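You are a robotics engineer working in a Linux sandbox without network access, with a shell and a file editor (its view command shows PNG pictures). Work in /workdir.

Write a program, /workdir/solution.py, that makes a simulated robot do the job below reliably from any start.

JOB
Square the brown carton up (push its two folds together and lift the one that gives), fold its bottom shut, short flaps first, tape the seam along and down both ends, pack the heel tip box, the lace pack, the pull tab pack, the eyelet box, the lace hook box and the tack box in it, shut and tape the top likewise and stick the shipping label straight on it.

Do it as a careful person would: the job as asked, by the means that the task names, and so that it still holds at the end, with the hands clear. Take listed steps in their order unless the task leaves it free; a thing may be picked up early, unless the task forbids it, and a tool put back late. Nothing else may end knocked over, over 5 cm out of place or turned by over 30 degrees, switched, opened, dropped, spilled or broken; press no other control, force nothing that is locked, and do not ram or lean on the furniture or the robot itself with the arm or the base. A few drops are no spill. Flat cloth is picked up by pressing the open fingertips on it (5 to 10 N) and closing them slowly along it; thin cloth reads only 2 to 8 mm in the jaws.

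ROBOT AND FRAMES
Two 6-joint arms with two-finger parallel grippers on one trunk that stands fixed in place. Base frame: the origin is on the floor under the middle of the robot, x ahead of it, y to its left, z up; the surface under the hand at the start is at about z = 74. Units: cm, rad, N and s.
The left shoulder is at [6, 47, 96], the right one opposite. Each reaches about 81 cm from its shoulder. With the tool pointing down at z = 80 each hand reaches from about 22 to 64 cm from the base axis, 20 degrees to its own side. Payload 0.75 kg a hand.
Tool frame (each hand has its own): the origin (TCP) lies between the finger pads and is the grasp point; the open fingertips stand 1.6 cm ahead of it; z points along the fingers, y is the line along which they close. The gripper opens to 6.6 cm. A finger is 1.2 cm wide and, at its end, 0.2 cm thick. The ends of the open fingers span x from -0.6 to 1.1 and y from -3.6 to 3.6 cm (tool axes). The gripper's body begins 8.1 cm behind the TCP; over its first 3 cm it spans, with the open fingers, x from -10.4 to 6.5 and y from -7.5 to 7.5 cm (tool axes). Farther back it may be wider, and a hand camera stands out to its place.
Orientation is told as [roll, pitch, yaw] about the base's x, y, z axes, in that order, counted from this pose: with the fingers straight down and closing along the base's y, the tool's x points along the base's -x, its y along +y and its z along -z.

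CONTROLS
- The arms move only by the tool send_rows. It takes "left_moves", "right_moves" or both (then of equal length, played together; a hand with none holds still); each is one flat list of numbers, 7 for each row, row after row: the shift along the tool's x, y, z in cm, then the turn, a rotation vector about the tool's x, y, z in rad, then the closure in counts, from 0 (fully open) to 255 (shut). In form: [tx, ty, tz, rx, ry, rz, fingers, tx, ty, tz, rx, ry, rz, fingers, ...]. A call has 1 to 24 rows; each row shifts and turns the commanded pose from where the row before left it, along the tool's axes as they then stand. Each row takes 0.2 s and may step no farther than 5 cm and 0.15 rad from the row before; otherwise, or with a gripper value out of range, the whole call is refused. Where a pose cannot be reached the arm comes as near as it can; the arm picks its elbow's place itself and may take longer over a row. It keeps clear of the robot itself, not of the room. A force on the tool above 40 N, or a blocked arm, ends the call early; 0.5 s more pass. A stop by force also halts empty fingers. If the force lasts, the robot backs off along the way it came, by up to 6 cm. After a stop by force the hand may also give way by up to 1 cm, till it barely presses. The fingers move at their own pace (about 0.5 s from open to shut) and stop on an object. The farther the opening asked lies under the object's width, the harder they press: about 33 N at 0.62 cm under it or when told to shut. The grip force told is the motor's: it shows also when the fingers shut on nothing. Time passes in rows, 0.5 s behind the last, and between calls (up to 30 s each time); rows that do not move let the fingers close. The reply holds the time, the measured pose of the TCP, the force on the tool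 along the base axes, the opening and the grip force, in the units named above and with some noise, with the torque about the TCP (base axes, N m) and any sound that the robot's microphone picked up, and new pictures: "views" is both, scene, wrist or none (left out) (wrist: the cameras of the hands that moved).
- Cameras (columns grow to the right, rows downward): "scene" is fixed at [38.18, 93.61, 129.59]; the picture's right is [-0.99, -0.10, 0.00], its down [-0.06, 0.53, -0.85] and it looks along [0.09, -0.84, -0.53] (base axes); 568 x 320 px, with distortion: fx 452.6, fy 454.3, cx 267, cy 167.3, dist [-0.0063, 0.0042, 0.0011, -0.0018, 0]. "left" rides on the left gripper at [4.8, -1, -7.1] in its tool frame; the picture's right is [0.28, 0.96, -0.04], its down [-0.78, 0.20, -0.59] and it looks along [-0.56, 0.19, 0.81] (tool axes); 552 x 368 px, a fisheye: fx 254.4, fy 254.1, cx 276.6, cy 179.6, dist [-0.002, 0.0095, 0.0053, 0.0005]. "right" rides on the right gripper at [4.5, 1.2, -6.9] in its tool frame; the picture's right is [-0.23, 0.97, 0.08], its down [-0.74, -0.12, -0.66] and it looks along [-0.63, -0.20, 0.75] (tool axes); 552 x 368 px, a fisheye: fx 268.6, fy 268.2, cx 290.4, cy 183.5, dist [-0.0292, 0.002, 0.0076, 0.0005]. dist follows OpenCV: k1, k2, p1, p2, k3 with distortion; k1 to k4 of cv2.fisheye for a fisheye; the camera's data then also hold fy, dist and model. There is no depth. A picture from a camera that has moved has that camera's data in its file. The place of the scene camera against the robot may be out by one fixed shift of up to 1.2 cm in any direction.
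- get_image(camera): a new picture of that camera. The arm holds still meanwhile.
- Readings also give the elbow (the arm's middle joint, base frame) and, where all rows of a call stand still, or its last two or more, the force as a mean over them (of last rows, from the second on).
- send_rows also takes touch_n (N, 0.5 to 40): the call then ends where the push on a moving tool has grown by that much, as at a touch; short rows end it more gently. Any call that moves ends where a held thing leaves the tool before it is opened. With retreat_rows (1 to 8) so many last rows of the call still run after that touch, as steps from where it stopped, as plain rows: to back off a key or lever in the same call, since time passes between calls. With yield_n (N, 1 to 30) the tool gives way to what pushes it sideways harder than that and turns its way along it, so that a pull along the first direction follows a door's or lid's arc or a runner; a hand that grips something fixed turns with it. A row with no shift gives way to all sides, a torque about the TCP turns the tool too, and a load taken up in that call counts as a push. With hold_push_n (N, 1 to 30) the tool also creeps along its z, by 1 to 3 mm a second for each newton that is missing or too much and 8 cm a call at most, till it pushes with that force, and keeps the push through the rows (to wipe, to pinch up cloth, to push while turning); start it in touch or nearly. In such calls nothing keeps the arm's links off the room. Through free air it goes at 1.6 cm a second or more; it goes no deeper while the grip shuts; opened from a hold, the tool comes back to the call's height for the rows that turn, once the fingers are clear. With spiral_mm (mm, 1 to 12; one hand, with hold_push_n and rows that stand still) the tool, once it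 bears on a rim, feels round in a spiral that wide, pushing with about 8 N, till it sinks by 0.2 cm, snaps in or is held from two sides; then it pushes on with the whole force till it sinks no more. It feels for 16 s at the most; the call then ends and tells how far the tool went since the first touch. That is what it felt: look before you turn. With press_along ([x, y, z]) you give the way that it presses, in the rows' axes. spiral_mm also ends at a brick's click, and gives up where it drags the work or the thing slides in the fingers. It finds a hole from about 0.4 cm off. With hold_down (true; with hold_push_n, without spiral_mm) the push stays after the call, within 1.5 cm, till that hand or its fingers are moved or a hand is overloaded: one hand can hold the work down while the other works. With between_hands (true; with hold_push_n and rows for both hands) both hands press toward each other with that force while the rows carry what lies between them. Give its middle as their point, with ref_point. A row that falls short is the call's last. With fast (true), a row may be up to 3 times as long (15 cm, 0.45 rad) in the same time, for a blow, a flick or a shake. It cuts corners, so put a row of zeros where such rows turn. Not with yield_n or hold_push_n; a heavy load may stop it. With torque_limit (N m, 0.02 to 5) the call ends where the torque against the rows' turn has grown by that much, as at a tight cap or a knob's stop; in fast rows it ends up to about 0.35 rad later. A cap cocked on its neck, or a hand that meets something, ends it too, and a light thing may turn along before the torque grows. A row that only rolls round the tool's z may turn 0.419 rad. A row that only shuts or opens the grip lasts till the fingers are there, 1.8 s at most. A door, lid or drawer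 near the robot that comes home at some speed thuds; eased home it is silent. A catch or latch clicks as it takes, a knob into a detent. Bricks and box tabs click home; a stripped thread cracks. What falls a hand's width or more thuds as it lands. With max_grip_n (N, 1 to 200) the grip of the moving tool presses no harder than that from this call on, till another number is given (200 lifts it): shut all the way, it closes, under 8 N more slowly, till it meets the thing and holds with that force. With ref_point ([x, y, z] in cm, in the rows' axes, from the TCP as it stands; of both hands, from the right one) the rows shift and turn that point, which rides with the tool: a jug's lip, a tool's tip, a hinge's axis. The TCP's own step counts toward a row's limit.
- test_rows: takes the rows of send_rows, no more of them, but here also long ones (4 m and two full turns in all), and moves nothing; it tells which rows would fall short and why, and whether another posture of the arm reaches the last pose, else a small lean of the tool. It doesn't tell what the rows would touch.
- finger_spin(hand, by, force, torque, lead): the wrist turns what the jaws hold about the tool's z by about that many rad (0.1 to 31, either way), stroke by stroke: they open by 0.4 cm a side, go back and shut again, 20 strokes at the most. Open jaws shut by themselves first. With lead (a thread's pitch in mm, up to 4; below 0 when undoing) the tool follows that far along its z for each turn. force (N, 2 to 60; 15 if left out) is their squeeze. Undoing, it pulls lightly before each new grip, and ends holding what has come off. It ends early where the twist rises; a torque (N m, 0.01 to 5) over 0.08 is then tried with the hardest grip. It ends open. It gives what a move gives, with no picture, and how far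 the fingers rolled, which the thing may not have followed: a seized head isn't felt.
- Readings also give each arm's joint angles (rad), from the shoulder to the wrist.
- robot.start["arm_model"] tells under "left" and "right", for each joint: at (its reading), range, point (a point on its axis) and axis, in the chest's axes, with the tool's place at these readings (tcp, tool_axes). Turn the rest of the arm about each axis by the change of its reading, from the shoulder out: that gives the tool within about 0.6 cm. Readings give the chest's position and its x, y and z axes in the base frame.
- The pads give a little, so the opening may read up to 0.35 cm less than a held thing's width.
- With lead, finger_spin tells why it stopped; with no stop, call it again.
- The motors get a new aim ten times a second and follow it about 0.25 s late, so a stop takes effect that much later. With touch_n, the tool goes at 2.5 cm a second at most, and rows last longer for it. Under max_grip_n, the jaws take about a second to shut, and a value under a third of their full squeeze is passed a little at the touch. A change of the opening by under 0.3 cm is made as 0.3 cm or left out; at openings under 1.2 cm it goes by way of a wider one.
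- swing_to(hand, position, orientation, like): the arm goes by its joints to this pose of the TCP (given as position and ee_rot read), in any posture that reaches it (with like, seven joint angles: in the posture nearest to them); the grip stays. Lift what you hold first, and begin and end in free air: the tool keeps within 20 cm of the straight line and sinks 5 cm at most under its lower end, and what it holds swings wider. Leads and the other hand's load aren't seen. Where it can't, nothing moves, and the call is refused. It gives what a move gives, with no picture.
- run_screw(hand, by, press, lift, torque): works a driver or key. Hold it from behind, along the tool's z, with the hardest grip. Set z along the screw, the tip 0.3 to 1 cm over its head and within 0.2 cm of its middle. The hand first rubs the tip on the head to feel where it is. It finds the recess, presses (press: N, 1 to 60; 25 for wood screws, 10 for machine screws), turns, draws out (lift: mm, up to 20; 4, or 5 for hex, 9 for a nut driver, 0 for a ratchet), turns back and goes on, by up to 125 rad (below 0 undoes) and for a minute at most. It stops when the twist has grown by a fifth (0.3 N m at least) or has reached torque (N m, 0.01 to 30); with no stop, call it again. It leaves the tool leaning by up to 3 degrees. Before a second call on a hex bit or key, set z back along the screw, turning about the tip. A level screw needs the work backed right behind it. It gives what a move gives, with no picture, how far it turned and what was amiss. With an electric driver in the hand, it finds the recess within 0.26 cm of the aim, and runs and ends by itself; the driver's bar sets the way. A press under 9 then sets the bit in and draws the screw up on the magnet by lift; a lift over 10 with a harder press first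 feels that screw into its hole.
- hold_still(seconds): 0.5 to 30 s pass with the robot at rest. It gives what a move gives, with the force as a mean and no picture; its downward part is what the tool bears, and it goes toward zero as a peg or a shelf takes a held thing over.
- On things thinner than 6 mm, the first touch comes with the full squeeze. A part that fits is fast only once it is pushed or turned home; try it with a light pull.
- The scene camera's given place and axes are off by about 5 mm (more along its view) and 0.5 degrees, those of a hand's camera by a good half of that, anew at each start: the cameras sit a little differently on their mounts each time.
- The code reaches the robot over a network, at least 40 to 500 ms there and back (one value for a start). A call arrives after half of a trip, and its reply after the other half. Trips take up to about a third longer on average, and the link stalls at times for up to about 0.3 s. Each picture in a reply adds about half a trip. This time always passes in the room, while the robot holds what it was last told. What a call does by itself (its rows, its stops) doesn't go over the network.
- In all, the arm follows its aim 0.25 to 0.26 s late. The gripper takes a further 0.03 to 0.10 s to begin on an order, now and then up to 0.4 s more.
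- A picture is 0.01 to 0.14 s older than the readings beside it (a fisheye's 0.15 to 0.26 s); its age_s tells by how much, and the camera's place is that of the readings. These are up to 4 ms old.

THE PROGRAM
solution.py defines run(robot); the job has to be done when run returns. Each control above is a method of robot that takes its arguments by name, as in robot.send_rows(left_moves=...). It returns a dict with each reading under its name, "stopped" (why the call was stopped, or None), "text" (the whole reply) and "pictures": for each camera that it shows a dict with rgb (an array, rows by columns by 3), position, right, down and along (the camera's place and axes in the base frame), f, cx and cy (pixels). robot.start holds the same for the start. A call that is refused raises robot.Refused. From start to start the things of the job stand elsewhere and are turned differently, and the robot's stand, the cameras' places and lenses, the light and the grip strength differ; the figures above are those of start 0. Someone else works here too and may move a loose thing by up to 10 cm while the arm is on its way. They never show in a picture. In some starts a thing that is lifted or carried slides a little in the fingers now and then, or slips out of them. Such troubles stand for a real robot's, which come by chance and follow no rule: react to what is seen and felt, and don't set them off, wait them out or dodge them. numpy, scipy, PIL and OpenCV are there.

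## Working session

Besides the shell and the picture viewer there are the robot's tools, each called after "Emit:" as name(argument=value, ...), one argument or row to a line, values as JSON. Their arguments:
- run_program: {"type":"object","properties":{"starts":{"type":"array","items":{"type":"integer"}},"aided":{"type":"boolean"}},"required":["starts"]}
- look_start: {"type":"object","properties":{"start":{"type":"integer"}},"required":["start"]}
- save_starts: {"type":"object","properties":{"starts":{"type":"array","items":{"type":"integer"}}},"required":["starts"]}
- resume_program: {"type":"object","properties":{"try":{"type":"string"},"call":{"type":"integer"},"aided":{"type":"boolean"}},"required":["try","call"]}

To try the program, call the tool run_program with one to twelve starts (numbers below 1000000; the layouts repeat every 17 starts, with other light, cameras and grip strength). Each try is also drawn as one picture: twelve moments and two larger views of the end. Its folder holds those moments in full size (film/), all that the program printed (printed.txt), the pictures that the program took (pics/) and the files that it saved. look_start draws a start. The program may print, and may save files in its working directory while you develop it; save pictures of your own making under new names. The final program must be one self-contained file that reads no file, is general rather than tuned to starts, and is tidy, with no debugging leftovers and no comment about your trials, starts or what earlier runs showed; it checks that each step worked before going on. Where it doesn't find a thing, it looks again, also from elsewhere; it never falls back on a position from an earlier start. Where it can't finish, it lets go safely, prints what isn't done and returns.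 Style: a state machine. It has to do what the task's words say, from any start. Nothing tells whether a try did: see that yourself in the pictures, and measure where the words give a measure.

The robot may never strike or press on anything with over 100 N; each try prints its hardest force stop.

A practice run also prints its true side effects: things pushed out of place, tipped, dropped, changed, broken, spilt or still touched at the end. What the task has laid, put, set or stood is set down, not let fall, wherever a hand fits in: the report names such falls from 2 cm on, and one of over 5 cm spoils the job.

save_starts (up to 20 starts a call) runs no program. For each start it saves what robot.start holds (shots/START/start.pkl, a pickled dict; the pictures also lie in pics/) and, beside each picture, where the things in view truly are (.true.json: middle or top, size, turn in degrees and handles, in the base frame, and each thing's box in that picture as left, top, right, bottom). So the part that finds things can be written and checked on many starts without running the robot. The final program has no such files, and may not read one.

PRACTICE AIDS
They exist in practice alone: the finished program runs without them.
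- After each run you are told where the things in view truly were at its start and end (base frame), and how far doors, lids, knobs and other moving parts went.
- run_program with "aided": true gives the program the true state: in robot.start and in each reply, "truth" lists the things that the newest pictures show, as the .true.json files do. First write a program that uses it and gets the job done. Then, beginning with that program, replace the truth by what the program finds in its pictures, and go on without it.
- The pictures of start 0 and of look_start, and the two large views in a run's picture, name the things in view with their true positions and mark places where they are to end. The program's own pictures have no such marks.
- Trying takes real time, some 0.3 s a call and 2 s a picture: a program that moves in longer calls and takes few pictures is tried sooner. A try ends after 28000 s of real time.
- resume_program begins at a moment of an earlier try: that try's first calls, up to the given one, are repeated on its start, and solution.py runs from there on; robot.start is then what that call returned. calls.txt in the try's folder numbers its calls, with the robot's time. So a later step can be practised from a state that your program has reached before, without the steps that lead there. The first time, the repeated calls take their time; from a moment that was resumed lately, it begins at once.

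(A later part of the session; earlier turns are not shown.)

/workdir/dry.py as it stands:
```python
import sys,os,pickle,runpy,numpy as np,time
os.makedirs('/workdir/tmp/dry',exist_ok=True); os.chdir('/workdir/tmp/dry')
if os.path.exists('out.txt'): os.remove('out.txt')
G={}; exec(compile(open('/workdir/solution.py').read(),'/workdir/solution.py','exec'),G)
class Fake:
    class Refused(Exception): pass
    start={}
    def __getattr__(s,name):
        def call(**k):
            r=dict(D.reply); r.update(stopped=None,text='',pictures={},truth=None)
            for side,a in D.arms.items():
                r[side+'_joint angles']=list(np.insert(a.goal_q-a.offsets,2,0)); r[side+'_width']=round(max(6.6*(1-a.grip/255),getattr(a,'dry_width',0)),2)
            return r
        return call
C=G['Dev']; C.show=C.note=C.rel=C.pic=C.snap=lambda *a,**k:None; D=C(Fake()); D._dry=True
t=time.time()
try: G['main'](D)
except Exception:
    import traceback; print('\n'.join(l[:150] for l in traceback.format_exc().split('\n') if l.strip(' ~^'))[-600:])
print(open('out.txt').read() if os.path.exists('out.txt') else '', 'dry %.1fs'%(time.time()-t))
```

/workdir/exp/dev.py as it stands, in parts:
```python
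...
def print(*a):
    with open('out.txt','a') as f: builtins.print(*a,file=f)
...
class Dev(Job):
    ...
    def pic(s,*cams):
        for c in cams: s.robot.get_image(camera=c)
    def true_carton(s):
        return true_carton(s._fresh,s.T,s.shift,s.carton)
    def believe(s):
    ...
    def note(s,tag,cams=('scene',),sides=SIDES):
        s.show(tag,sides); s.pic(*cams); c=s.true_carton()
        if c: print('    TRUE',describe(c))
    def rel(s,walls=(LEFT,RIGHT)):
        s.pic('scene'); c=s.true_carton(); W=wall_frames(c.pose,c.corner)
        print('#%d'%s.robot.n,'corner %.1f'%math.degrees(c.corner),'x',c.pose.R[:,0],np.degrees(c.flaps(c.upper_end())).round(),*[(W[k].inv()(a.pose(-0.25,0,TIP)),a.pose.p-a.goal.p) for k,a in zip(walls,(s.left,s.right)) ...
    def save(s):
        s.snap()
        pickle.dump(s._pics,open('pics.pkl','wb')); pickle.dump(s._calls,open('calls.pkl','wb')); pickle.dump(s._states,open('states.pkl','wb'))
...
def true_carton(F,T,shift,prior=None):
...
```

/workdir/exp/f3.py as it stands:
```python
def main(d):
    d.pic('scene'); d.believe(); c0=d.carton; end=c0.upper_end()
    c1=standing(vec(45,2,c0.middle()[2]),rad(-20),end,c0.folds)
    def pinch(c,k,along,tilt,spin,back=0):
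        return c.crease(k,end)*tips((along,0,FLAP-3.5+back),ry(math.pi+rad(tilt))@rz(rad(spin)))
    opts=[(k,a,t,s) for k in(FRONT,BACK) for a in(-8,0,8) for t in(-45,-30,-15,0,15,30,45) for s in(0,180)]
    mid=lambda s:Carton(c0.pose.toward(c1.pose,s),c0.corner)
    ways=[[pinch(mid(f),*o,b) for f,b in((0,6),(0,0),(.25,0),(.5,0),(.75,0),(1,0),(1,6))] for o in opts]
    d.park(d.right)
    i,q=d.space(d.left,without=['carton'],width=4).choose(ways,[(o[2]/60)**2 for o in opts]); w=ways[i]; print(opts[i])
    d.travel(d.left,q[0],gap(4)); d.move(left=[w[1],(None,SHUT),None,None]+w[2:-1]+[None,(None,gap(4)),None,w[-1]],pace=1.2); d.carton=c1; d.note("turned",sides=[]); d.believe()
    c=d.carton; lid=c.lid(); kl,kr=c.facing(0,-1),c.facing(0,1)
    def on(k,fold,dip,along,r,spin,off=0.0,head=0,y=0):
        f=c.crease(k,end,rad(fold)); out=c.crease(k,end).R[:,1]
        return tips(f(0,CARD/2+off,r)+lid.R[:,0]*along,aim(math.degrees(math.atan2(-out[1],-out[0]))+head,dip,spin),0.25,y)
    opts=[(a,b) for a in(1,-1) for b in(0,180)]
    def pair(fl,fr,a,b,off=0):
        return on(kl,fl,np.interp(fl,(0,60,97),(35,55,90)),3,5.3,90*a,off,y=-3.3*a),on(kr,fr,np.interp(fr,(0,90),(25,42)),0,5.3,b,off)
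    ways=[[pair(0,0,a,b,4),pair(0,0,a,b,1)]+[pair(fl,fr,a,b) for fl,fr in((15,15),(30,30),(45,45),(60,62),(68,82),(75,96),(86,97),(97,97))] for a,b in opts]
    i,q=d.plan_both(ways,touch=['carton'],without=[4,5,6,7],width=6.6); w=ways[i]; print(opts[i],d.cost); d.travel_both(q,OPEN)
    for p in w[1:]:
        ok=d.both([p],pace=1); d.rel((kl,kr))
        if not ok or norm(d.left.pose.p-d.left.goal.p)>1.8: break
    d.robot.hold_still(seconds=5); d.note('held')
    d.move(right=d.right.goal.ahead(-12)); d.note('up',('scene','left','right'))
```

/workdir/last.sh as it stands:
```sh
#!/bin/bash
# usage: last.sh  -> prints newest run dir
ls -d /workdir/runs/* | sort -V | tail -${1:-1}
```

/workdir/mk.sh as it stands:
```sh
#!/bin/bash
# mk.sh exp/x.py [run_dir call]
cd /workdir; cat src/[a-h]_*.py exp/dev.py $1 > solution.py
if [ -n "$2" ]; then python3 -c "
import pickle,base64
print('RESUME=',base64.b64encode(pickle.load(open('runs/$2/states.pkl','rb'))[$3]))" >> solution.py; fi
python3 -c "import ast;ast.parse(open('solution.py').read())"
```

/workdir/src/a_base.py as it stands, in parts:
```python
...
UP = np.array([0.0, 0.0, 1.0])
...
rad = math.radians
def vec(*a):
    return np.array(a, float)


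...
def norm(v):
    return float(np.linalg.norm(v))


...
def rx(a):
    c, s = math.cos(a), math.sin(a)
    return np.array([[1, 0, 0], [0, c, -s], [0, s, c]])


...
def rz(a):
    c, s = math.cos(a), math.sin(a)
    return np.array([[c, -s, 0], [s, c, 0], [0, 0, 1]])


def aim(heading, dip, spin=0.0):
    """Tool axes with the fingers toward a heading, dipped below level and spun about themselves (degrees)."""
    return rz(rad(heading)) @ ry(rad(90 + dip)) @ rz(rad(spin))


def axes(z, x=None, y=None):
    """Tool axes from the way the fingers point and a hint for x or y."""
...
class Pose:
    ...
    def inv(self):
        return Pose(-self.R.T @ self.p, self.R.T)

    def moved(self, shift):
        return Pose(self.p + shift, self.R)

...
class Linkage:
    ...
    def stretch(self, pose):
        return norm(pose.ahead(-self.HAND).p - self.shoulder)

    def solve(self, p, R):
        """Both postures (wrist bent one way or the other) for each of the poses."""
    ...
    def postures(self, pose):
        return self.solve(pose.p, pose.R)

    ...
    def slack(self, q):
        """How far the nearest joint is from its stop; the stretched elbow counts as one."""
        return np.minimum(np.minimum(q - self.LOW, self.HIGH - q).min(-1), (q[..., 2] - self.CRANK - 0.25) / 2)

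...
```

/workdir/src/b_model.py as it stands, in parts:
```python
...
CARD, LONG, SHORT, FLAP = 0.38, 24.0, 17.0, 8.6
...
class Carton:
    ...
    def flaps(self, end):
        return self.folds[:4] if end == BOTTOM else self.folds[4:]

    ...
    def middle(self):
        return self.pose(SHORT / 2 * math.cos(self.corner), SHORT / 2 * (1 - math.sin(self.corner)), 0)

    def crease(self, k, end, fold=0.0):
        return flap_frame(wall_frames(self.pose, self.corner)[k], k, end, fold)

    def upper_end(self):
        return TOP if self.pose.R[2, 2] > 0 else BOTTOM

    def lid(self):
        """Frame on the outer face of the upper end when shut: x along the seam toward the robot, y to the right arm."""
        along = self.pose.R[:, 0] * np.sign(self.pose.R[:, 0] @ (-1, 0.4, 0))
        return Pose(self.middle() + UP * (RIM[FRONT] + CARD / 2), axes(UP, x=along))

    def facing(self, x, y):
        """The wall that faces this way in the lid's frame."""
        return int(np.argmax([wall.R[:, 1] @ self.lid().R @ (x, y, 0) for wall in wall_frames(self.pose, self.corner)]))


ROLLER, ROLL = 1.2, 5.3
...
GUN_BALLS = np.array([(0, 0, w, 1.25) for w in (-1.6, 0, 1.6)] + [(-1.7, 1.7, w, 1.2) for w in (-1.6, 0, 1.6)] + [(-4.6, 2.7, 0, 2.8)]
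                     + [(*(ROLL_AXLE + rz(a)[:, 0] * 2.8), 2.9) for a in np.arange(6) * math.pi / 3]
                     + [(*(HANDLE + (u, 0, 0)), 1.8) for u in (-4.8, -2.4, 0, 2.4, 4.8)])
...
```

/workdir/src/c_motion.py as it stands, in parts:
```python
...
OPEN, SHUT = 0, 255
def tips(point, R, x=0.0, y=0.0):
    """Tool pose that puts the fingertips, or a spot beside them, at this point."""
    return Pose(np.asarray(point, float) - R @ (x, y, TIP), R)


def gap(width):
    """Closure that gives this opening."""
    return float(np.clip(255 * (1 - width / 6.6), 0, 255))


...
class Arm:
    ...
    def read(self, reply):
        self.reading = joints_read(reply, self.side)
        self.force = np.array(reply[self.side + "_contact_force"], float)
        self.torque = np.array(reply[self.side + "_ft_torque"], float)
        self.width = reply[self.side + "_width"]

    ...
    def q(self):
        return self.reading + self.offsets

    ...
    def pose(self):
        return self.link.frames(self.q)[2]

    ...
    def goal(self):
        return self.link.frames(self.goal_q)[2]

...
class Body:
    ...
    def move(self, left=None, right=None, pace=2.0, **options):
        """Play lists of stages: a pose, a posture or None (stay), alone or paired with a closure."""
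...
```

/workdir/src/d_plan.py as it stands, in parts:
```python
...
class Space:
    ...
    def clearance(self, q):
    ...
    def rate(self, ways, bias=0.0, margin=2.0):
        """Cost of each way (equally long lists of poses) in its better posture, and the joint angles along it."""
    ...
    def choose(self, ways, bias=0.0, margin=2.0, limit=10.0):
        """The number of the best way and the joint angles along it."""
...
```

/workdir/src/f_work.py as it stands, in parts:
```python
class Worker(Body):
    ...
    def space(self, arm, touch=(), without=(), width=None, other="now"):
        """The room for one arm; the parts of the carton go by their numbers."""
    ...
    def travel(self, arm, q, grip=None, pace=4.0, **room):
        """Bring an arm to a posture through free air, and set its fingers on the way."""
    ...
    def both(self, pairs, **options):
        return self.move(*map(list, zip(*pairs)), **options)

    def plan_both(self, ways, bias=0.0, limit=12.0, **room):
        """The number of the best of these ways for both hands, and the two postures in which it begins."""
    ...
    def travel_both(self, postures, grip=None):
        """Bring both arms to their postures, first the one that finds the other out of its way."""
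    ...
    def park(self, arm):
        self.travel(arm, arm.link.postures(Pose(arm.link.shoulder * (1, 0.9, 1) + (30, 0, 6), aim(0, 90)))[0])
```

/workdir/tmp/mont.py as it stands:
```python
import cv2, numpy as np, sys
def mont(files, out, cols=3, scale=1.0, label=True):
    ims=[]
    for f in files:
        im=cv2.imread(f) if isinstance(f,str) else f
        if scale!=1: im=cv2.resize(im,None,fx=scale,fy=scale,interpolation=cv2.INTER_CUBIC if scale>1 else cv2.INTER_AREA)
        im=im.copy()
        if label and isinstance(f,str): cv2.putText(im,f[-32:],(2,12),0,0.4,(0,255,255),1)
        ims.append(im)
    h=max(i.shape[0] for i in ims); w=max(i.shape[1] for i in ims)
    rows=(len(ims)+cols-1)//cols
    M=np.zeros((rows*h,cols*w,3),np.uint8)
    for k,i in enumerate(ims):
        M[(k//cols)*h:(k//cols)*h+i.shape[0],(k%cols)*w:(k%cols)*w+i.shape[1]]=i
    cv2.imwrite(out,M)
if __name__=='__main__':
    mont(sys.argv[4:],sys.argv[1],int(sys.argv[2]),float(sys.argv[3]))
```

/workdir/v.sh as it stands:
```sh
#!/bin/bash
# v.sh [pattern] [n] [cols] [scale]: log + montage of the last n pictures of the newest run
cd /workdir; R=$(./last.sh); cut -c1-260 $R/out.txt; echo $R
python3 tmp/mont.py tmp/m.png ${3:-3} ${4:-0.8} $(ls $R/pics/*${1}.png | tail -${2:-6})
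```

```bash
cd /workdir; python3 - <<'E'
s=open('exp/dev.py').read()
s=s.replace("    def save(s):","""    def why(s,arm,way,**room):
        sp=s.space(arm,other=None,**room); q=arm.link.solve(np.array([a.p for a in way]),np.array([a.R for a in way])); q=np.unwrap(q,axis=1)
        print(arm.side,'cost',sp.rate([way])[0],'stretch',np.round([arm.link.stretch(p) for p in way]))
        for k in (0,1): print('   slack',arm.link.slack(q[k]-arm.offsets),'bend',q[k,:,4].round(1))
        print('   free',sp.clearance(q[0]).round(1))
    def save(s):""")
open('exp/dev.py','w').write(s)
s=open('exp/f3.py').read()
s=s.replace("    i,q=d.plan_both(ways","    [d.why(a,[p[j] for p in w],touch=['carton'],without=[4,5,6,7]) for w in (ways[0],ways[3]) for j,a in enumerate((d.left,d.right))]\n    i,q=d.plan_both(ways")
open('exp/f3.py','w').write(s)
E
./mk.sh exp/f3.py 037_start0 79; python3 dry.py | tail -18
```

```text
(0, 8, 30, 180)
left cost [inf] stretch [52. 52. 53. 53. 54. 55. 56. 57. 58. 59.]
   slack [ 0.04  0.01 -0.09 -0.17 -0.25 -0.32 -0.42 -0.5  -0.6  -0.66] bend [1.4 1.4 1.4 1.3 1.3 1.3 1.4 1.4 1.5 1.7]
   slack [ 0.42  0.42  0.4   0.38  0.35  0.33  0.29  0.25  0.16 -0.01] bend [-1.4 -1.4 -1.4 -1.3 -1.3 -1.3 -1.4 -1.4 -1.5 -1.7]
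   free [3.2 3.6 3.9 3.7 3.6 3.3 3.  2.6 1.7 0.6]
right cost [0.35] stretch [35. 38. 40. 42. 43. 45. 46. 46. 46. 46.]
   slack [0.83 0.78 0.72 0.69 0.65 0.62 0.59 0.59 0.59 0.59] bend [0.6 0.5 0.5 0.5 0.4 0.4 0.5 0.5 0.5 0.5]
   slack [0.83 0.78 0.72 0.69 0.65 0.62 0.59 0.59 0.59 0.59] bend [-0.6 -0.5 -0.5 -0.5 -0.4 -0.4 -0.5 -0.5 -0.5 -0.5]
   free [6.2 5.9 5.6 5.4 5.2 4.3 2.9 1.7 1.6 1.6]
left cost [4.76] stretch [52. 52. 53. 54. 54. 55. 56. 57. 58. 60.]
   slack [0.41 0.41 0.38 0.36 0.34 0.31 0.27 0.23 0.15 0.03] bend [1.5 1.4 1.4 1.3 1.3 1.3 1.4 1.4 1.6 1.7]
   slack [ 0.03 -0.   -0.1  -0.18 -0.26 -0.33 -0.43 -0.5  -0.6  -0.66] bend [-1.5 -1.4 -1.4 -1.3 -1.3 -1.3 -1.4 -1.4 -1.6 -1.7]
   free [3.8 3.8 3.7 3.6 3.4 3.1 2.8 2.3 1.4 0.2]
right cost [0.82] stretch [35. 38. 40. 42. 43. 44. 46. 46. 46. 46.]
   slack [0.83 0.78 0.73 0.69 0.66 0.63 0.6  0.6  0.6  0.6 ] bend [0.6 0.5 0.5 0.5 0.4 0.4 0.5 0.5 0.4 0.4]
   slack [0.83 0.78 0.73 0.69 0.66 0.63 0.6  0.6  0.6  0.6 ] bend [-0.6 -0.5 -0.5 -0.5 -0.4 -0.4 -0.5 -0.5 -0.4 -0.4]
   free [6.1 5.9 5.6 5.4 5.1 3.9 2.4 1.3 1.2 1.2]
 dry 0.3s
```

```bash
cd /workdir; python3 - <<'E'
s=open('exp/f3.py').read()
s=s.replace("aim(math.degrees(math.atan2(-out[1],-out[0]))+head,dip,spin),0.25,y)","aim(math.degrees(math.atan2(-out[1],-out[0])),dip)@rx(rad(head))@rz(rad(spin)),0.25,y)")
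s=s.replace("90*a,off,y=-3.3*a)","90*a,off,head=np.interp(fl,(0,70),(-10,-35)),y=-3.3*a)")
s=s.replace("    [d.why","    0 and [d.why")
open('exp/f3.py','w').write(s)
E
./mk.sh exp/f3.py 037_start0 79; python3 dry.py | tail -18
```

```text
Traceback (most recent call last):
  File "/workdir/dry.py", line 17, in <module>
    try: G['main'](D)
  File "/workdir/solution.py", line 983, in main
    i,q=d.plan_both(ways,touch=['carton'],without=[4,5,6,7],width=6.6); w=ways[i]; print(opts[i],d.cost); d.travel_both(q,OPEN)
  File "/workdir/solution.py", line 730, in plan_both
    raise Setback("the hands have no room to work")
Setback: the hands have no room to work
(0, 8, 30, 180)
 dry 0.2s
```

```bash
cd /workdir; sed -i 's/    0 and \[d.why/    [d.why/; s/for w in (ways\[0\],ways\[3\]) for j,a in enumerate((d.left,d.right))/for w in (ways[0],ways[3]) for j,a in enumerate((d.left,))/' exp/f3.py; ./mk.sh exp/f3.py 037_start0 79; python3 dry.py | tail -10
```

```text
(0, 8, 30, 180)
left cost [inf] stretch [48. 48. 47. 46. 45. 44. 45. 46. 47. 49.]
   slack [ 0.12  0.09  0.01 -0.07 -0.18 -0.35 -0.66 -0.86 -1.02 -1.09] bend [1.2 1.2 1.  0.8 0.6 0.5 0.5 0.5 0.6 0.8]
   slack [ 0.53  0.53  0.56  0.58  0.61  0.52  0.15 -0.11 -0.36 -0.53] bend [-1.2 -1.2 -1.  -0.8 -0.6 -0.5 -0.5 -0.5 -0.6 -0.8]
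   free [4.8 4.8 5.1 5.4 5.5 5.3 5.2 5.1 4.8 4.3]
left cost [0.14] stretch [49. 49. 48. 47. 46. 45. 45. 46. 47. 49.]
   slack [0.52 0.52 0.54 0.57 0.6  0.62 0.61 0.59 0.55 0.51] bend [1.2 1.2 1.  0.8 0.7 0.5 0.5 0.5 0.7 0.8]
   slack [ 0.11  0.08  0.   -0.07 -0.18 -0.35 -0.65 -0.85 -1.   -1.08] bend [-1.2 -1.2 -1.  -0.8 -0.7 -0.5 -0.5 -0.5 -0.7 -0.8]
   free [4.7 4.7 5.1 5.3 5.4 5.5 5.4 5.2 4.8 3.8]
 dry 0.2s
```

```bash
cd /workdir; python3 - <<'E'
s=open('exp/f3.py').read()
s=s.replace("(35,55,90)),3,5.3","(35,55,90)),5,5.3").replace("(25,42)),0,5.3","(25,35)),5,5.0")
s=s.replace("    [d.why","    0 and [d.why")
open('exp/f3.py','w').write(s)
E
./mk.sh exp/f3.py 037_start0 79; python3 dry.py | tail -18
```

```text
Traceback (most recent call last):
  File "/workdir/dry.py", line 17, in <module>
    try: G['main'](D)
  File "/workdir/solution.py", line 983, in main
    i,q=d.plan_both(ways,touch=['carton'],without=[4,5,6,7],width=6.6); w=ways[i]; print(opts[i],d.cost); d.travel_both(q,OPEN)
  File "/workdir/solution.py", line 730, in plan_both
    raise Setback("the hands have no room to work")
Setback: the hands have no room to work
(0, 8, 30, 180)
 dry 0.2s
```

```bash
cd /workdir; python3 - <<'E'
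s=open('exp/f3.py').read()
a=s.index("    opts=[(a,b)"); b=s.index("    0 and")
s=s[:a]+'''    opts=[(a,b,ar,hr,dr) for a in(1,-1) for b in(0,180) for ar in (5,2,-1,-4) for hr in (0,-20,20) for dr in (35,50)]
    def pair(fl,fr,a,b,ar,hr,dr,off=0):
        return (on(kl,fl,np.interp(fl,(0,60,97),(35,55,90)),np.interp(fl,(45,75),((5+ar)/2,5)),5.3,90*a,off,head=np.interp(fl,(0,70),(-10,-35)),y=-3.3*a),
                on(kr,fr,np.interp(fr,(0,90),(25,dr)),np.interp(fl,(45,75),((5+ar)/2,ar)),5.0,b,off,hr*fr/97))
    ways=[[pair(0,0,*o,4),pair(0,0,*o,1)]+[pair(fl,fr,*o) for fl,fr in((15,15),(30,30),(45,45),(60,62),(68,82),(75,96),(86,97),(97,97))] for o in opts]
'''+s[b:]
s=s.replace("d.plan_both(ways,","d.plan_both(ways,[abs(o[2]-5)*.1+abs(o[3])*.02 for o in opts],")
open('exp/f3.py','w').write(s)
E
./mk.sh exp/f3.py 037_start0 79; python3 dry.py | tail -8
```

```text
(0, 8, 30, 180)
(-1, 180, -4, 0, 50) 1.2373562817368202
 dry 1.0s
```

Emit:
resume_program(
  try="037_start0",
  call=79,
  aided=true,
)

```text
start 0: the program ran to its end; ended at 167 s after 23 calls; force stops 0; side effects: order carton back bottom is still touched; picture: runs/039_start0/film.png
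truly, at the start (base frame, cm): brown carton middle [41.6, 9.6, 74.2], turned -88.0 degrees; heel tip box middle [66.9, 41.7, 76.5], turned 143.0 degrees; brown carton inside top [37.1, 9.5, 82.9], turned -88.0 degrees; lace pack middle [59.4, 33.4, 75.9], turned 64.0 degrees; pull tab pack middle [72.6, 34.2, 75.8], turned 44.0 degrees; eyelet box middle [52.0, 36.4, 76.2], turned 74.0 degrees; lace hook box middle [63.9, 26.4, 76.2], turned 145.0 degrees; tack box middle [59.4, 44.3, 76.1], turned 78.0 degrees; shipping label middle [62.0, -42.8, 81.6], turned -89.0 degrees; brown carton back bottom flap middle [32.7, -7.7, 75.2], turned to 0.0 degrees (shut 90.0, open 0.0); brown carton front bottom flap middle [32.2, 9.3, 74.2], turned to 0.0 degrees (shut 90.0, open 0.0); brown carton left bottom flap middle [32.5, 12.8, 74.9], turned to 0.0 degrees (shut 90.0, open 0.0); brown carton back wall middle [42.1, -7.4, 75.2], turned to 178.0 degrees (shut 90.0, open 0.0); brown carton left wall middle [41.5, 13.1, 74.9], turned to 2.0 degrees (shut 90.0, open 0.0); brown carton back top flap middle [51.5, -7.1, 75.2], turned to 0.0 degrees (shut 90.0, open 0.0); brown carton front top flap middle [51.0, 9.9, 74.2], turned to 0.0 degrees (shut 90.0, open 0.0)
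truly, at the end (base frame, cm): brown carton middle [40.2, -9.0, 87.7], turned -20.0 degrees; heel tip box middle [66.9, 41.7, 76.5], turned 143.0 degrees; brown carton inside top [43.1, -0.8, 92.1], turned -20.0 degrees; lace pack middle [59.4, 33.4, 75.9], turned 64.0 degrees; pull tab pack middle [72.6, 34.2, 75.8], turned 44.0 degrees; eyelet box middle [52.0, 36.4, 76.2], turned 74.0 degrees; lace hook box middle [63.9, 26.4, 76.2], turned 145.0 degrees; tack box middle [59.4, 44.3, 76.1], turned 78.0 degrees; shipping label middle [62.0, -42.8, 81.6], turned -89.0 degrees; brown carton back bottom flap middle [46.0, 6.4, 97.0], turned to 12.8 degrees (shut 90.0, open 0.0); brown carton front bottom flap middle [40.6, -7.7, 96.8], turned to 19.0 degrees (shut 90.0, open 0.0); brown carton right bottom flap middle [50.7, -3.5, 92.8], turned to 83.9 degrees (shut 90.0, open 0.0); brown carton left bottom flap middle [35.8, 1.8, 92.7], turned to 85.5 degrees (shut 90.0, open 0.0); brown carton back wall middle [46.3, 7.3, 87.7], turned to 90.8 degrees (shut 90.0, open 0.0); brown carton left wall middle [31.8, 3.4, 87.7], turned to 89.2 degrees (shut 90.0, open 0.0); brown carton right wall middle [54.7, -5.0, 87.7], turned to 89.2 degrees (shut 90.0, open 0.0)
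truly, parts that move: brown carton back bottom flap turns from 90 (shut) to 0 (open) degrees: 0 at the start, 0 to 26.3 on the way, 12.8 at the end; brown carton front bottom flap turns from 90 (shut) to 0 (open) degrees: 0 at the start, -0.2 to 37.5 on the way, 19 at the end; brown carton left bottom flap turns from 90 (shut) to 0 (open) degrees: 0 at the start, 0 to 86.8 on the way, 85.5 at the end; brown carton back wall turns from 90 (shut) to 0 (open) degrees: 178 at the start, 89.9 to 178 on the way, 90.8 at the end; brown carton left wall turns from 90 (shut) to 0 (open) degrees: 2 at the start, 2 to 90.1 on the way, 89.2 at the end; brown carton back top flap turns from 90 (shut) to 0 (open) degrees: 0 at the start, 0 to 0 on the way, 0 at the end; brown carton front top flap turns from 90 (shut) to 0 (open) degrees: 0 at the start, 0 to 0.9 on the way, 0.9 at the end; brown carton right bottom flap turns from 90 (shut) to 0 (open) degrees: 83.9 at the start, 83.9 to 85.5 on the way, 83.9 at the end
```

```bash
cd /workdir; ./v.sh "" 12 4 0.6
```

```text
(0, 8, 30, 180)
    TRUE mid[45.2  1.6 87.8] x[ 0.94 -0.34  0.  ] z[ 0. -0. -1.] corner 87.7 flaps[ 0 84  0 85  0  0  0  0]
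(-1, 180, -4, 0, 50) 1.2205581123846856
#90 corner 87.7 x [ 0.94 -0.34  0.  ] [-0. 84.  0. 85.] (array([ -0.02,  -0.37, -13.19]), array([0.1 , 0.23, 0.08])) (array([-0.85,  1.65, -9.15]), array([-0.41, -0.11, -0.47]))
#92 corner 88.4 x [ 0.93 -0.36 -0.  ] [10. 84.  8. 85.] (array([ -0.49,  -2.26, -12.57]), array([ 0.9 ,  0.95, -0.28])) (array([-0.32, -0.17, -9.18]), array([-0.01, -0.44, -0.32]))
#94 corner 89.1 x [ 0.93 -0.36 -0.  ] [24. 84. 17. 86.] (array([ -0.45,  -3.31, -12.32]), array([1.12, 1.32, 0.12])) (array([-0.32, -1.41, -9.17]), array([ 0.31, -0.52,  0.09]))
#96 corner 89.3 x [ 0.93 -0.37  0.  ] [35. 85. 22. 87.] (array([ -0.86,  -3.73, -11.98]), array([1.85, 1.89, 0.72])) (array([-0.34, -2.28, -8.69]), array([ 0.29, -0.77,  0.34]))
#97 held l tip[48.1  6.  99.7] e[1.85 1.89 0.72] er[ 0.3 -1.7  1.7] F[17.  6.  6.] w6.6
#97 held r tip[42.9 -4.  96.7] e[ 0.29 -0.77  0.34] er[ 0.6 -0.2 -1.3] F[-13. -19.   4.] w6.6
    TRUE mid[45.4  1.6 87.8] x[ 0.93 -0.36 -0.  ] z[-0.  0. -1.] corner 89.4 flaps[38 86 26 87  1  0  0  0]
#99 up l tip[46.4  4.3 99.6] e[0.25 0.28 0.6 ] er[-0.2 -1.   0.3] F[10. -6.  2.] w6.6
#99 up r tip[ 39.2 -12.1 103.3] e[-0.06  0.04 -0.33] er[-0.1  0.2 -0.4] F[10.  8.  0.] w6.6
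    TRUE mid[44.  -0.8 87.8] x[ 0.94 -0.34 -0.  ] z[ 0.  0. -1.] corner 89.2 flaps[19 84 13 86  1  0  0  0]
/workdir/runs/039_start0
```

View /workdir/tmp/m.png

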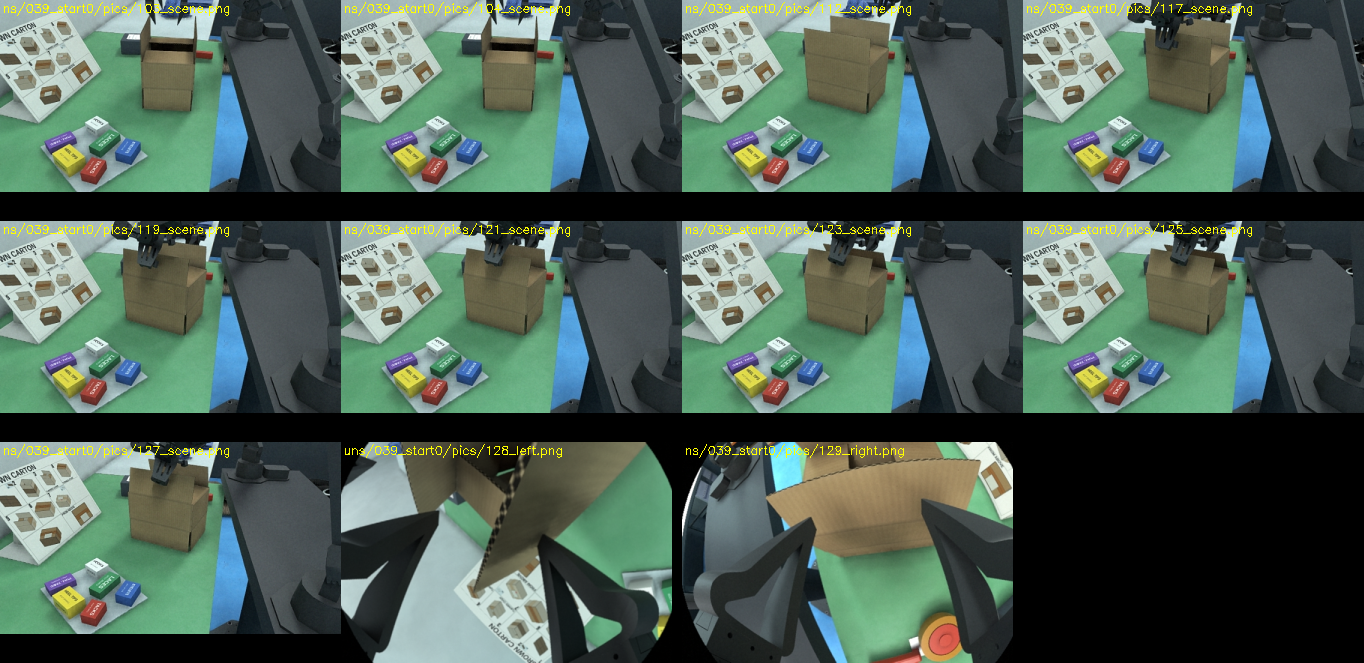

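```bash
cd /workdir; tail -26 runs/039_start0/calls.txt | cut -c1-70 | head -12; cat > exp/f4.py <<'E'
def main(d):
    d.pic('scene'); d.believe(); c=d.carton; end=c.upper_end(); lid=c.lid(); kl,kr=c.facing(0,-1),c.facing(0,1)
    def on(k,fold,dip,r,spin,off=0.0):
        f=c.crease(k,end,rad(fold)); out=c.crease(k,end).R[:,1]
        return tips(f(0,CARD/2+off,r),aim(math.degrees(math.atan2(-out[1],-out[0])),dip,spin),0.25)
    opts=[(a,b,dr) for a in(0,180) for b in(0,180) for dr in (40,50,60)]
    def pair(f,a,b,dr,off=0):
        return tuple(on(k,f,np.interp(f,(0,90),(30,dr)),6,s,off) for k,s in((kl,a),(kr,b)))
    ways=[[pair(0,*o,4),pair(0,*o,1)]+[pair(f,*o) for f in(20,40,60,80,95,103)] for o in opts]
    i,q=d.plan_both(ways,touch=['carton'],without=[4,5,6,7],width=6.6); w=ways[i]; print(opts[i],d.cost); d.travel_both(q,OPEN)
    for p in w[1:]:
        ok=d.both([p],pace=1); d.rel((kl,kr))
        if not ok or norm(d.left.pose.p-d.left.goal.p)>2.5: break
    d.robot.hold_still(seconds=12); d.note('held')
    d.both([pair(80,*opts[i]),pair(55,*opts[i],1),pair(40,*opts[i],4)]); d.note('up',sides=[])
    d.carton.flaps(end)[[0,2]]=rad(55); d.believe(); d.park(d.right); c=d.carton; lid=c.lid()
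    hold=lambda h,dip,spin,along=7:lid*tips((along,0,h),aim(180,dip,spin),0.25)
    opts=[(dip,s) for dip in(40,50,60) for s in(0,180)]
    ways=[[hold(h,*o) for h in(9,5,3,1,0,-.7,-1.4)] for o in opts]
    i,q=d.space(d.left,['carton'],width=6.6).choose(ways); print(opts[i]); d.travel(d.left,q[0],OPEN)
    for p in ways[i][1:]:
        ok=d.move(p,pace=1); d.note('press',sides=['left'])
        if not ok: break
    d.pic('left')
E
./mk.sh exp/f4.py 039_start0 85; python3 dry.py
```

```text
77 121.0 s get_image
78 126.6 s hold_still
79 126.7 s get_image
80 126.8 s get_image
81 130.4 s send_rows
82 133.8 s send_rows
83 137.0 s send_rows
84 141.4 s send_rows
85 145.4 s send_rows
86 145.5 s get_image
87 149.4 s send_rows
88 154.0 s send_rows
Traceback (most recent call last):
  File "/workdir/dry.py", line 17, in <module>
    try: G['main'](D)
  File "/workdir/solution.py", line 982, in main
    i,q=d.space(d.left,['carton'],width=6.6).choose(ways); print(opts[i]); d.travel(d.left,q[0],OPEN)
  File "/workdir/solution.py", line 622, in choose
    raise Setback("the %s hand has no room to work" % self.arm.side)
Setback: the left hand has no room to work
(180, 180, 60) 0.2408249736479645
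 dry 0.3s
```

```bash
cd /workdir; sed -i "s/i,q=d.space(d.left,\['carton'\],width=6.6).choose(ways)/i,q=d.space(d.left,['carton'],[4,6],width=6.6).choose(ways)/" exp/f4.py; ./mk.sh exp/f4.py 039_start0 85; python3 dry.py
```

```text
(180, 180, 60) 0.2408249736479645
(60, 0)
 dry 0.4s
```

Emit:
resume_program(
  try="039_start0",
  call=85,
  aided=true,
)

```text
start 0: the program ran to its end; ended at 195 s after 36 calls; force stops 0; side effects: order carton back bottom is still touched; order carton front bottom is still touched; picture: runs/040_start0/film.png
truly, at the start (base frame, cm): brown carton middle [41.6, 9.6, 74.2], turned -88.0 degrees; heel tip box middle [66.9, 41.7, 76.5], turned 143.0 degrees; brown carton inside top [37.1, 9.5, 82.9], turned -88.0 degrees; lace pack middle [59.4, 33.4, 75.9], turned 64.0 degrees; pull tab pack middle [72.6, 34.2, 75.8], turned 44.0 degrees; eyelet box middle [52.0, 36.4, 76.2], turned 74.0 degrees; lace hook box middle [63.9, 26.4, 76.2], turned 145.0 degrees; tack box middle [59.4, 44.3, 76.1], turned 78.0 degrees; shipping label middle [62.0, -42.8, 81.6], turned -89.0 degrees; brown carton back bottom flap middle [32.7, -7.7, 75.2], turned to 0.0 degrees (shut 90.0, open 0.0); brown carton front bottom flap middle [32.2, 9.3, 74.2], turned to 0.0 degrees (shut 90.0, open 0.0); brown carton left bottom flap middle [32.5, 12.8, 74.9], turned to 0.0 degrees (shut 90.0, open 0.0); brown carton back wall middle [42.1, -7.4, 75.2], turned to 178.0 degrees (shut 90.0, open 0.0); brown carton left wall middle [41.5, 13.1, 74.9], turned to 2.0 degrees (shut 90.0, open 0.0); brown carton back top flap middle [51.5, -7.1, 75.2], turned to 0.0 degrees (shut 90.0, open 0.0); brown carton front top flap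 middle [51.0, 9.9, 74.2], turned to 0.0 degrees (shut 90.0, open 0.0)
truly, at the end (base frame, cm): brown carton middle [41.1, -6.2, 87.7], turned -21.0 degrees; heel tip box middle [66.9, 41.7, 76.5], turned 143.0 degrees; brown carton inside top [44.2, 1.9, 92.1], turned -21.0 degrees; lace pack middle [59.4, 33.4, 75.9], turned 64.0 degrees; pull tab pack middle [72.6, 34.2, 75.8], turned 44.0 degrees; eyelet box middle [52.0, 36.4, 76.2], turned 74.0 degrees; lace hook box middle [63.9, 26.4, 76.2], turned 145.0 degrees; tack box middle [59.4, 44.3, 76.1], turned 78.0 degrees; shipping label middle [62.0, -42.8, 81.6], turned -89.0 degrees; brown carton left bottom flap middle [36.9, 4.6, 92.4], turned to 90.0 degrees (shut 90.0, open 0.0); brown carton front bottom flap middle [42.7, -2.2, 92.8], turned to 89.1 degrees (shut 90.0, open 0.0); brown carton left wall middle [32.9, 6.2, 87.7], turned to 89.2 degrees (shut 90.0, open 0.0); brown carton back bottom flap middle [46.0, 5.9, 92.7], turned to 90.3 degrees (shut 90.0, open 0.0); brown carton back wall middle [47.5, 9.9, 87.7], turned to 90.8 degrees (shut 90.0, open 0.0); brown carton left top flap middle [32.9, 6.2, 78.7], turned to -0.0 degrees (shut 90.0, open 0.0); brown carton front top flap middle [41.2, -6.2, 78.3], turned to 0.9 degrees (shut 90.0, open 0.0)
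truly, parts that move: brown carton back bottom flap turns from 90 (shut) to 0 (open) degrees: 0 at the start, 0 to 90.3 on the way, 90.3 at the end; brown carton front bottom flap turns from 90 (shut) to 0 (open) degrees: 0 at the start, -0.2 to 90.3 on the way, 89.1 at the end; brown carton left bottom flap turns from 90 (shut) to 0 (open) degrees: 0 at the start, 0 to 90 on the way, 90 at the end; brown carton back wall turns from 90 (shut) to 0 (open) degrees: 178 at the start, 89.9 to 178 on the way, 90.8 at the end; brown carton left wall turns from 90 (shut) to 0 (open) degrees: 2 at the start, 2 to 90.1 on the way, 89.2 at the end; brown carton back top flap turns from 90 (shut) to 0 (open) degrees: 0 at the start, -0.1 to 0 on the way, -0.1 at the end; brown carton front top flap turns from 90 (shut) to 0 (open) degrees: 0 at the start, 0 to 0.9 on the way, 0.9 at the end; brown carton right bottom flap turns from 90 (shut) to 0 (open) degrees: 83.9 at the start, 83.9 to 90 on the way, 90 at the end
```

```bash
cd /workdir; ./v.sh "" 12 4 0.6
```

```text
(180, 180, 60) 0.3943254239594247
#90 corner 87.7 x [ 0.94 -0.34 -0.  ] [-0. 84.  0. 85.] (array([  0.12,   1.65, -10.73]), array([-0.04,  0.24,  0.1 ])) (array([ -0.31,   1.74, -10.22]), array([-0.4 , -0.17, -0.4 ]))
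#92 corner 88.9 x [ 0.94 -0.35 -0.  ] [16. 84. 14. 85.] (array([ -0.48,  -0.67, -10.96]), array([0.8 , 0.92, 0.58])) (array([  0.06,  -0.86, -10.22]), array([ 0.06, -0.53, -0.14]))
#94 corner 89.8 x [ 0.94 -0.35  0.  ] [36. 86. 32. 86.] (array([-0.52, -2.47, -9.94]), array([0.79, 0.96, 0.53])) (array([-0.03, -2.83, -9.48]), array([ 0.25, -0.39,  0.07]))
#96 corner 89.7 x [ 0.94 -0.35 -0.  ] [51. 88. 51. 88.] (array([-0.59, -4.08, -8.73]), array([0.76, 0.74, 0.82])) (array([ 0.08, -4.03, -8.43]), array([ 0.29, -0.52,  0.51]))
#98 corner 89.7 x [ 0.94 -0.35 -0.  ] [70. 89. 70. 89.] (array([-0.54, -5.14, -7.12]), array([0.61, 0.52, 1.1 ])) (array([ 0.01, -4.98, -6.93]), array([ 0.32, -0.28,  0.9 ]))
#100 corner 89.7 x [ 0.94 -0.35 -0.  ] [85. 89. 84. 90.] (array([-0.48, -5.5 , -5.71]), array([0.45, 0.27, 1.22])) (array([ 0.06, -5.27, -5.56]), array([ 0.41, -0.16,  1.06]))
#102 corner 89.7 x [ 0.94 -0.35  0.  ] [90. 90. 90. 90.] (array([-0.5 , -5.49, -5.04]), array([0.43, 0.16, 1.38])) (array([ 0.07, -5.29, -5.07]), array([ 0.44, -0.07,  1.39]))
#103 held l tip[47.   4.5 93. ] e[0.43 0.16 1.38] er[-1.3 -0.7  0.8] F[ 4.  1. 13.] w6.6
#103 held r tip[44.3 -1.1 93. ] e[ 0.44 -0.07  1.39] er[ 1.7 -1.2 -0.8] F[ 8.  3. 14.] w6.54
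    TRUE mid[45.4  1.9 87.8] x[ 0.94 -0.35  0.  ] z[ 0.  0. -1.] corner 89.7 flaps[90 90 90 90  0  0  0  0]
    TRUE mid[45.   1.9 87.8] x[ 0.94 -0.35 -0.  ] z[-0.  0. -1.] corner 89.2 flaps[53 88 53 88  0  0  0  0]
(60, 0)
#109 press l tip[38.7  4.4 98.4] e[-0.01  0.1   0.25] er[-0.3 -0.  -0.3] F[ 1. -2.  6.] w6.6
    TRUE mid[45.   1.9 87.8] x[ 0.93 -0.35 -0.  ] z[-0.  0. -1.] corner 89.2 flaps[53 88 53 88  0  0  0  0]
#111 press l tip[38.7  4.2 96.7] e[ 0.02 -0.1   0.52] er[-0.3 -0.3 -0.1] F[ 2. -2.  9.] w6.6
    TRUE mid[45.   1.9 87.8] x[ 0.93 -0.36  0.  ] z[ 0.  0. -1.] corner 89.2 flaps[58 88 59 88  0  0  0  0]
#113 press l tip[38.8  4.1 95.1] e[ 0.04 -0.22  0.93] er[-0.7 -0.6 -0.5] F[ 1. -3. 12.] w6.57
    TRUE mid[45.   1.9 87.8] x[ 0.93 -0.36  0.  ] z[-0. -0. -1.] corner 89.2 flaps[72 89 74 89  0  0  0  0]
#115 press l tip[38.8  3.9 94.4] e[ 0.09 -0.36  1.17] er[-1.1 -1.  -0.3] F[ 1. -2. 12.] w6.57
    TRUE mid[45.   1.9 87.8] x[ 0.93 -0.36  0.  ] z[ 0. -0. -1.] corner 89.2 flaps[79 89 81 89  0  0  0  0]
#117 press l tip[38.8  4.  94. ] e[ 0.09 -0.3   1.52] er[-1.1 -1.2 -0.5] F[ 2. -4. 13.] w6.54
    TRUE mid[45.   1.9 87.8] x[ 0.93 -0.36 -0.  ] z[-0.  0. -1.] corner 89.2 flaps[84 90 85 89  0  0  0  0]
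#119 press l tip[38.8  3.9 93.4] e[ 0.08 -0.33  1.63] er[-1.4 -1.3 -0.6] F[ 2. -4. 17.] w6.54
    TRUE mid[45.   1.9 87.8] x[ 0.93 -0.36  0.  ] z[ 0. -0. -1.] corner 89.2 flaps[89 90 90 90  0  0  0  0]
/workdir/runs/040_start0
```

View /workdir/tmp/m.png

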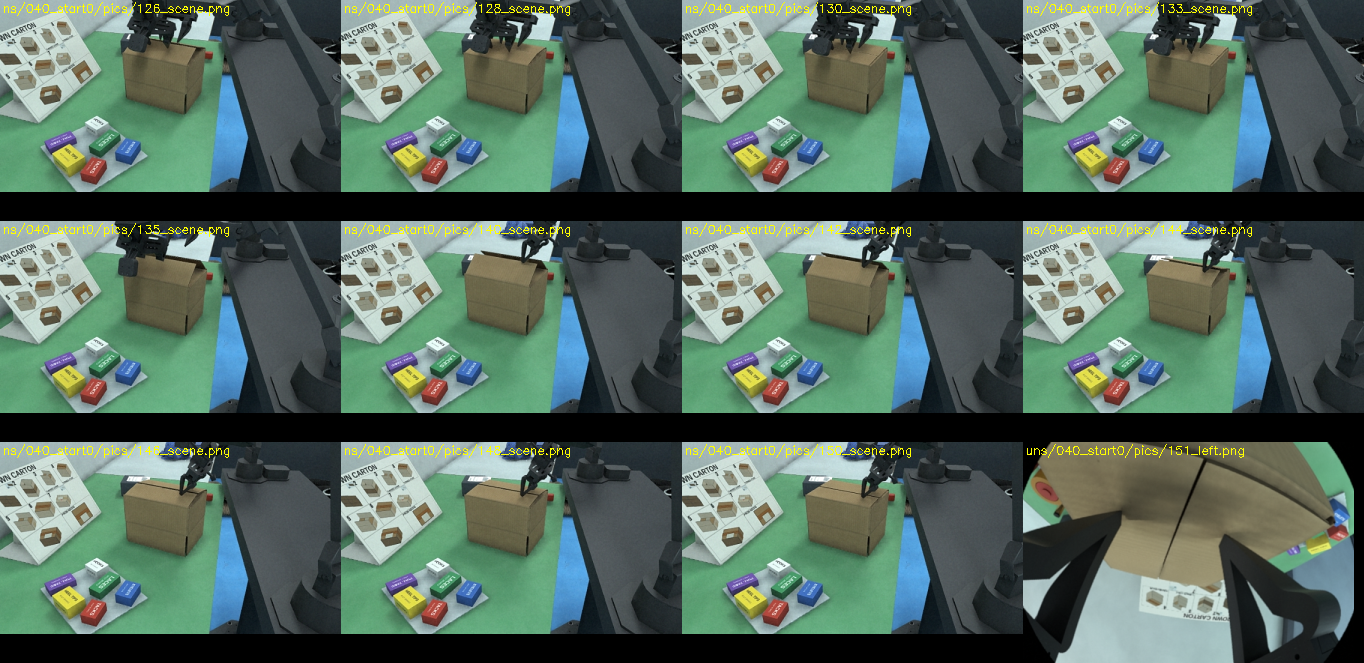

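```bash
cd /workdir; cat >> exp/dev.py <<'E'
def gunway(lid,s,lean,press=0.0):
    """s: tape coordinate from the lid's middle, toward the robot positive"""
    a=abs(s)-(LONG/2+CARD); ang=np.clip(a/2.0,0,1)*math.pi/2; r=ROLLER-press
    p=vec(np.sign(s)*(min(abs(s),LONG/2+CARD)+r*math.sin(ang)),0,r*math.cos(ang)-max(a-2.0,0))
    l=rad(lean); return lid*Pose(p,axes(vec(0,1,0),x=vec(-math.sin(l),0,-math.cos(l))))
def gunchk(d,tag,cams=('scene',)):
    d.pic(*cams); H=d.v['H']; c=d.true_carton() or d.carton; G=d.right.pose*H.inv(); L=c.lid(); g=d._fresh.get('red tape gun')
    print('#%d'%d.robot.n,tag,'roller',L.inv()(G.p),'lag',(d.right.pose.p-d.right.goal.p)@L.R,'F',(d.right.force@L.R).round(),'mid',c.middle().round(1),np.degrees(c.flaps(c.upper_end())).round(),
      *((G.inv()(g['centre']+d.shift)-(-14.13,5.05,0),G.inv()(g['handles'][0]+d.shift)-(-23.5,3.3,0)) if g else ()))
    for n,t in d._fresh.items():
        if 'tape' in n and 'gun' not in n: print(t)
E
cat > exp/t1.py <<'E'
def main(d):
    d.pic('scene'); d.believe(); c=d.carton; lid=c.lid(); R=d.right
    H=d.v['H']=tips((-18,3.3,-1.9),aim(0,55)); G=d.gun
    W=[gunway(lid,*a)*H for a in((-19,5,-3),(-19,5,0),(-14,5,0),(-12,10,0),(0,25,0),(12,45,0),(14,52,0),(19,52,0),(19,30,0))]
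    d.why(R,W,touch=['carton'],without=['gun'],width=2.2)
    way=[(G*H).moved(UP*h) for h in(7,0,14)]
    i,q=d.space(R,['gun','table'],width=5).choose([way]); d.travel(R,q[0],gap(5))
    d.move(right=[way[1],None,(None,SHUT),None,None,None,way[2]],pace=1.2)
    del d.things['gun']; R.load=np.c_[H.inv()(GUN_BALLS[:,:3]),GUN_BALLS[:,3]]; R.load_up=H.inv().R[:,2]
    gunchk(d,'up',['right'])
    i,q=d.space(R,['carton'],other=None).choose([W]); d.travel(R,q[0],pace=2.5); gunchk(d,'ready',['right','scene'])
    for a in((-19,5,-1),(-19,5,0),(-19,5,.7),(-19,5,1.4),(-17,5,1.2),(-14.4,5,1.0),(-13.4,7,.8),(-12.4,10,.8),(-9,12,1.0),(-5,15,1.0)):
        ok=d.move(right=gunway(lid,*a)*H,pace=0.6); gunchk(d,str(a),['left'])
        if not ok: break
    d.pic('right','scene')
E
./mk.sh exp/t1.py 040_start0 121; python3 dry.py | head
```

```text
Traceback (most recent call last):
  File "/workdir/dry.py", line 17, in <module>
    try: G['main'](D)
  File "/workdir/solution.py", line 984, in main
    i,q=d.space(R,['carton'],other=None).choose([W]); d.travel(R,q[0],pace=2.5); gunchk(d,'ready',['right','scene'])
  File "/workdir/solution.py", line 622, in choose
    raise Setback("the %s hand has no room to work" % self.arm.side)
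Setback: the right hand has no room to work
right cost [inf] stretch [61. 60. 62. 60. 52. 50. 50. 49. 49.]
   slack [-0.12  0.05 -0.12  0.03  0.29 -0.51 -0.62 -0.81 -0.55] bend [1.2 1.  1.2 1.1 0.6 0.7 0.8 0.8 0.5]
```

```bash
cd /workdir; sed -i 's/(-19,5,/(-19,14,/g; s/(-14,5,0),(-12,10,0)/(-14,15,0),(-12,18,0)/; s/(-17,5,1.2),(-14.4,5,1.0),(-13.4,7,.8),(-12.4,10,.8),(-9,12,1.0),(-5,15,1.0)/(-17,14,1.2),(-14.4,15,1.0),(-13.4,15,.8),(-12.4,15,.8),(-9,12,1.0),(-5,8,1.0)/' exp/t1.py; ./mk.sh exp/t1.py 040_start0 121; python3 dry.py | head -12 | cut -c1-200
```

```text
Traceback (most recent call last):
  File "/workdir/dry.py", line 17, in <module>
    try: G['main'](D)
  File "/workdir/solution.py", line 984, in main
    i,q=d.space(R,['carton'],other=None).choose([W]); d.travel(R,q[0],pace=2.5); gunchk(d,'ready',['right','scene'])
  File "/workdir/solution.py", line 622, in choose
    raise Setback("the %s hand has no room to work" % self.arm.side)
Setback: the right hand has no room to work
right cost [inf] stretch [59. 57. 59. 58. 52. 50. 50. 49. 49.]
   slack [ 0.14  0.23  0.12  0.19  0.29 -0.51 -0.62 -0.81 -0.55] bend [0.8 0.8 0.9 0.8 0.6 0.7 0.8 0.8 0.5]
   slack [ 0.14  0.23  0.12  0.19 -0.17 -1.15 -1.33 -1.46 -0.95] bend [-0.8 -0.8 -0.9 -0.8 -0.6 -0.7 -0.8 -0.8 -0.5]
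   free [2.  2.8 2.6 3.4 5.2 5.  4.6 4.2 5.2]
```

```bash
cd /workdir; cat > exp/x.py <<'E'
def main(d):
    d.believe(); c=d.carton; lid=c.lid(); R=d.right
    H=tips((-18,3.3,-1.9),aim(0,55)); 
    A=((-19,14,-3),(-19,14,0),(-14,15,0),(-12,18,0),(-6,20,0),(0,25,0),(6,35,0),(12,45,0),(14,52,0),(19,52,0),(19,30,0))
    W=[gunway(lid,*a)*H for a in A]
    q=np.unwrap(R.link.solve(np.array([a.p for a in W]),np.array([a.R for a in W])),axis=1)
    for a,x,w in zip(A,q[0],W): print(a,x,w.p,w.R[:,2])
    print(d.gun,R.link.postures(d.gun*H))
E
./mk.sh exp/x.py 040_start0 121; python3 dry.py
```

```text
(-19, 14, -3) [0.58 0.72 0.71 0.51 0.85 2.22] [ 59.47  -2.94 107.58] [ 0.42  0.72 -0.56]
(-19, 14, 0) [0.63 0.62 0.89 0.5  0.76 2.23] [ 56.67  -1.88 107.58] [ 0.42  0.72 -0.56]
(-14, 15, 0) [0.64 0.65 0.67 0.41 0.91 2.34] [ 56.31  -1.74 112.53] [ 0.43  0.71 -0.55]
(-12, 18, 0) [0.69 0.56 0.81 0.35 0.83 2.35] [ 53.95  -0.84 113.26] [ 0.46  0.7  -0.55]
(-6, 20, 0) [0.82 0.41 1.07 0.21 0.68 2.48] [ 47.72   1.52 113.16] [ 0.47  0.7  -0.54]
(0, 25, 0) [ 1.    0.31  1.25 -0.12  0.56  2.77] [ 40.58   4.22 112.79] [ 0.52  0.68 -0.52]
(6, 35, 0) [ 1.24  0.28  1.37 -0.72  0.57  3.27] [ 32.03   7.47 111.64] [ 0.6   0.65 -0.47]
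(12, 45, 0) [ 1.48  0.34  1.37 -1.1   0.75  3.57] [ 23.71  10.62 109.96] [ 0.67  0.62 -0.41]
(14, 52, 0) [ 1.56  0.41  1.38 -1.28  0.83  3.68] [ 20.57  11.81 107.65] [ 0.71  0.61 -0.35]
(19, 52, 0) [ 1.57  0.46  1.47 -1.41  0.8   3.87] [ 20.52  11.83 102.68] [ 0.71  0.61 -0.35]
(19, 30, 0) [ 1.36  0.32  1.47 -0.9   0.55  3.61] [ 26.39   9.6  106.46] [ 0.56  0.66 -0.5 ]
[ 53.55 -40.11  77.  ] z[0. 0. 1.] x[ 0.99 -0.12  0.  ] [[ 0.66  0.36  2.57 -2.06  0.48  2.8 ]
 [ 0.66  0.36  2.57  1.08 -0.48 -0.34]]
 dry 0.0s
```

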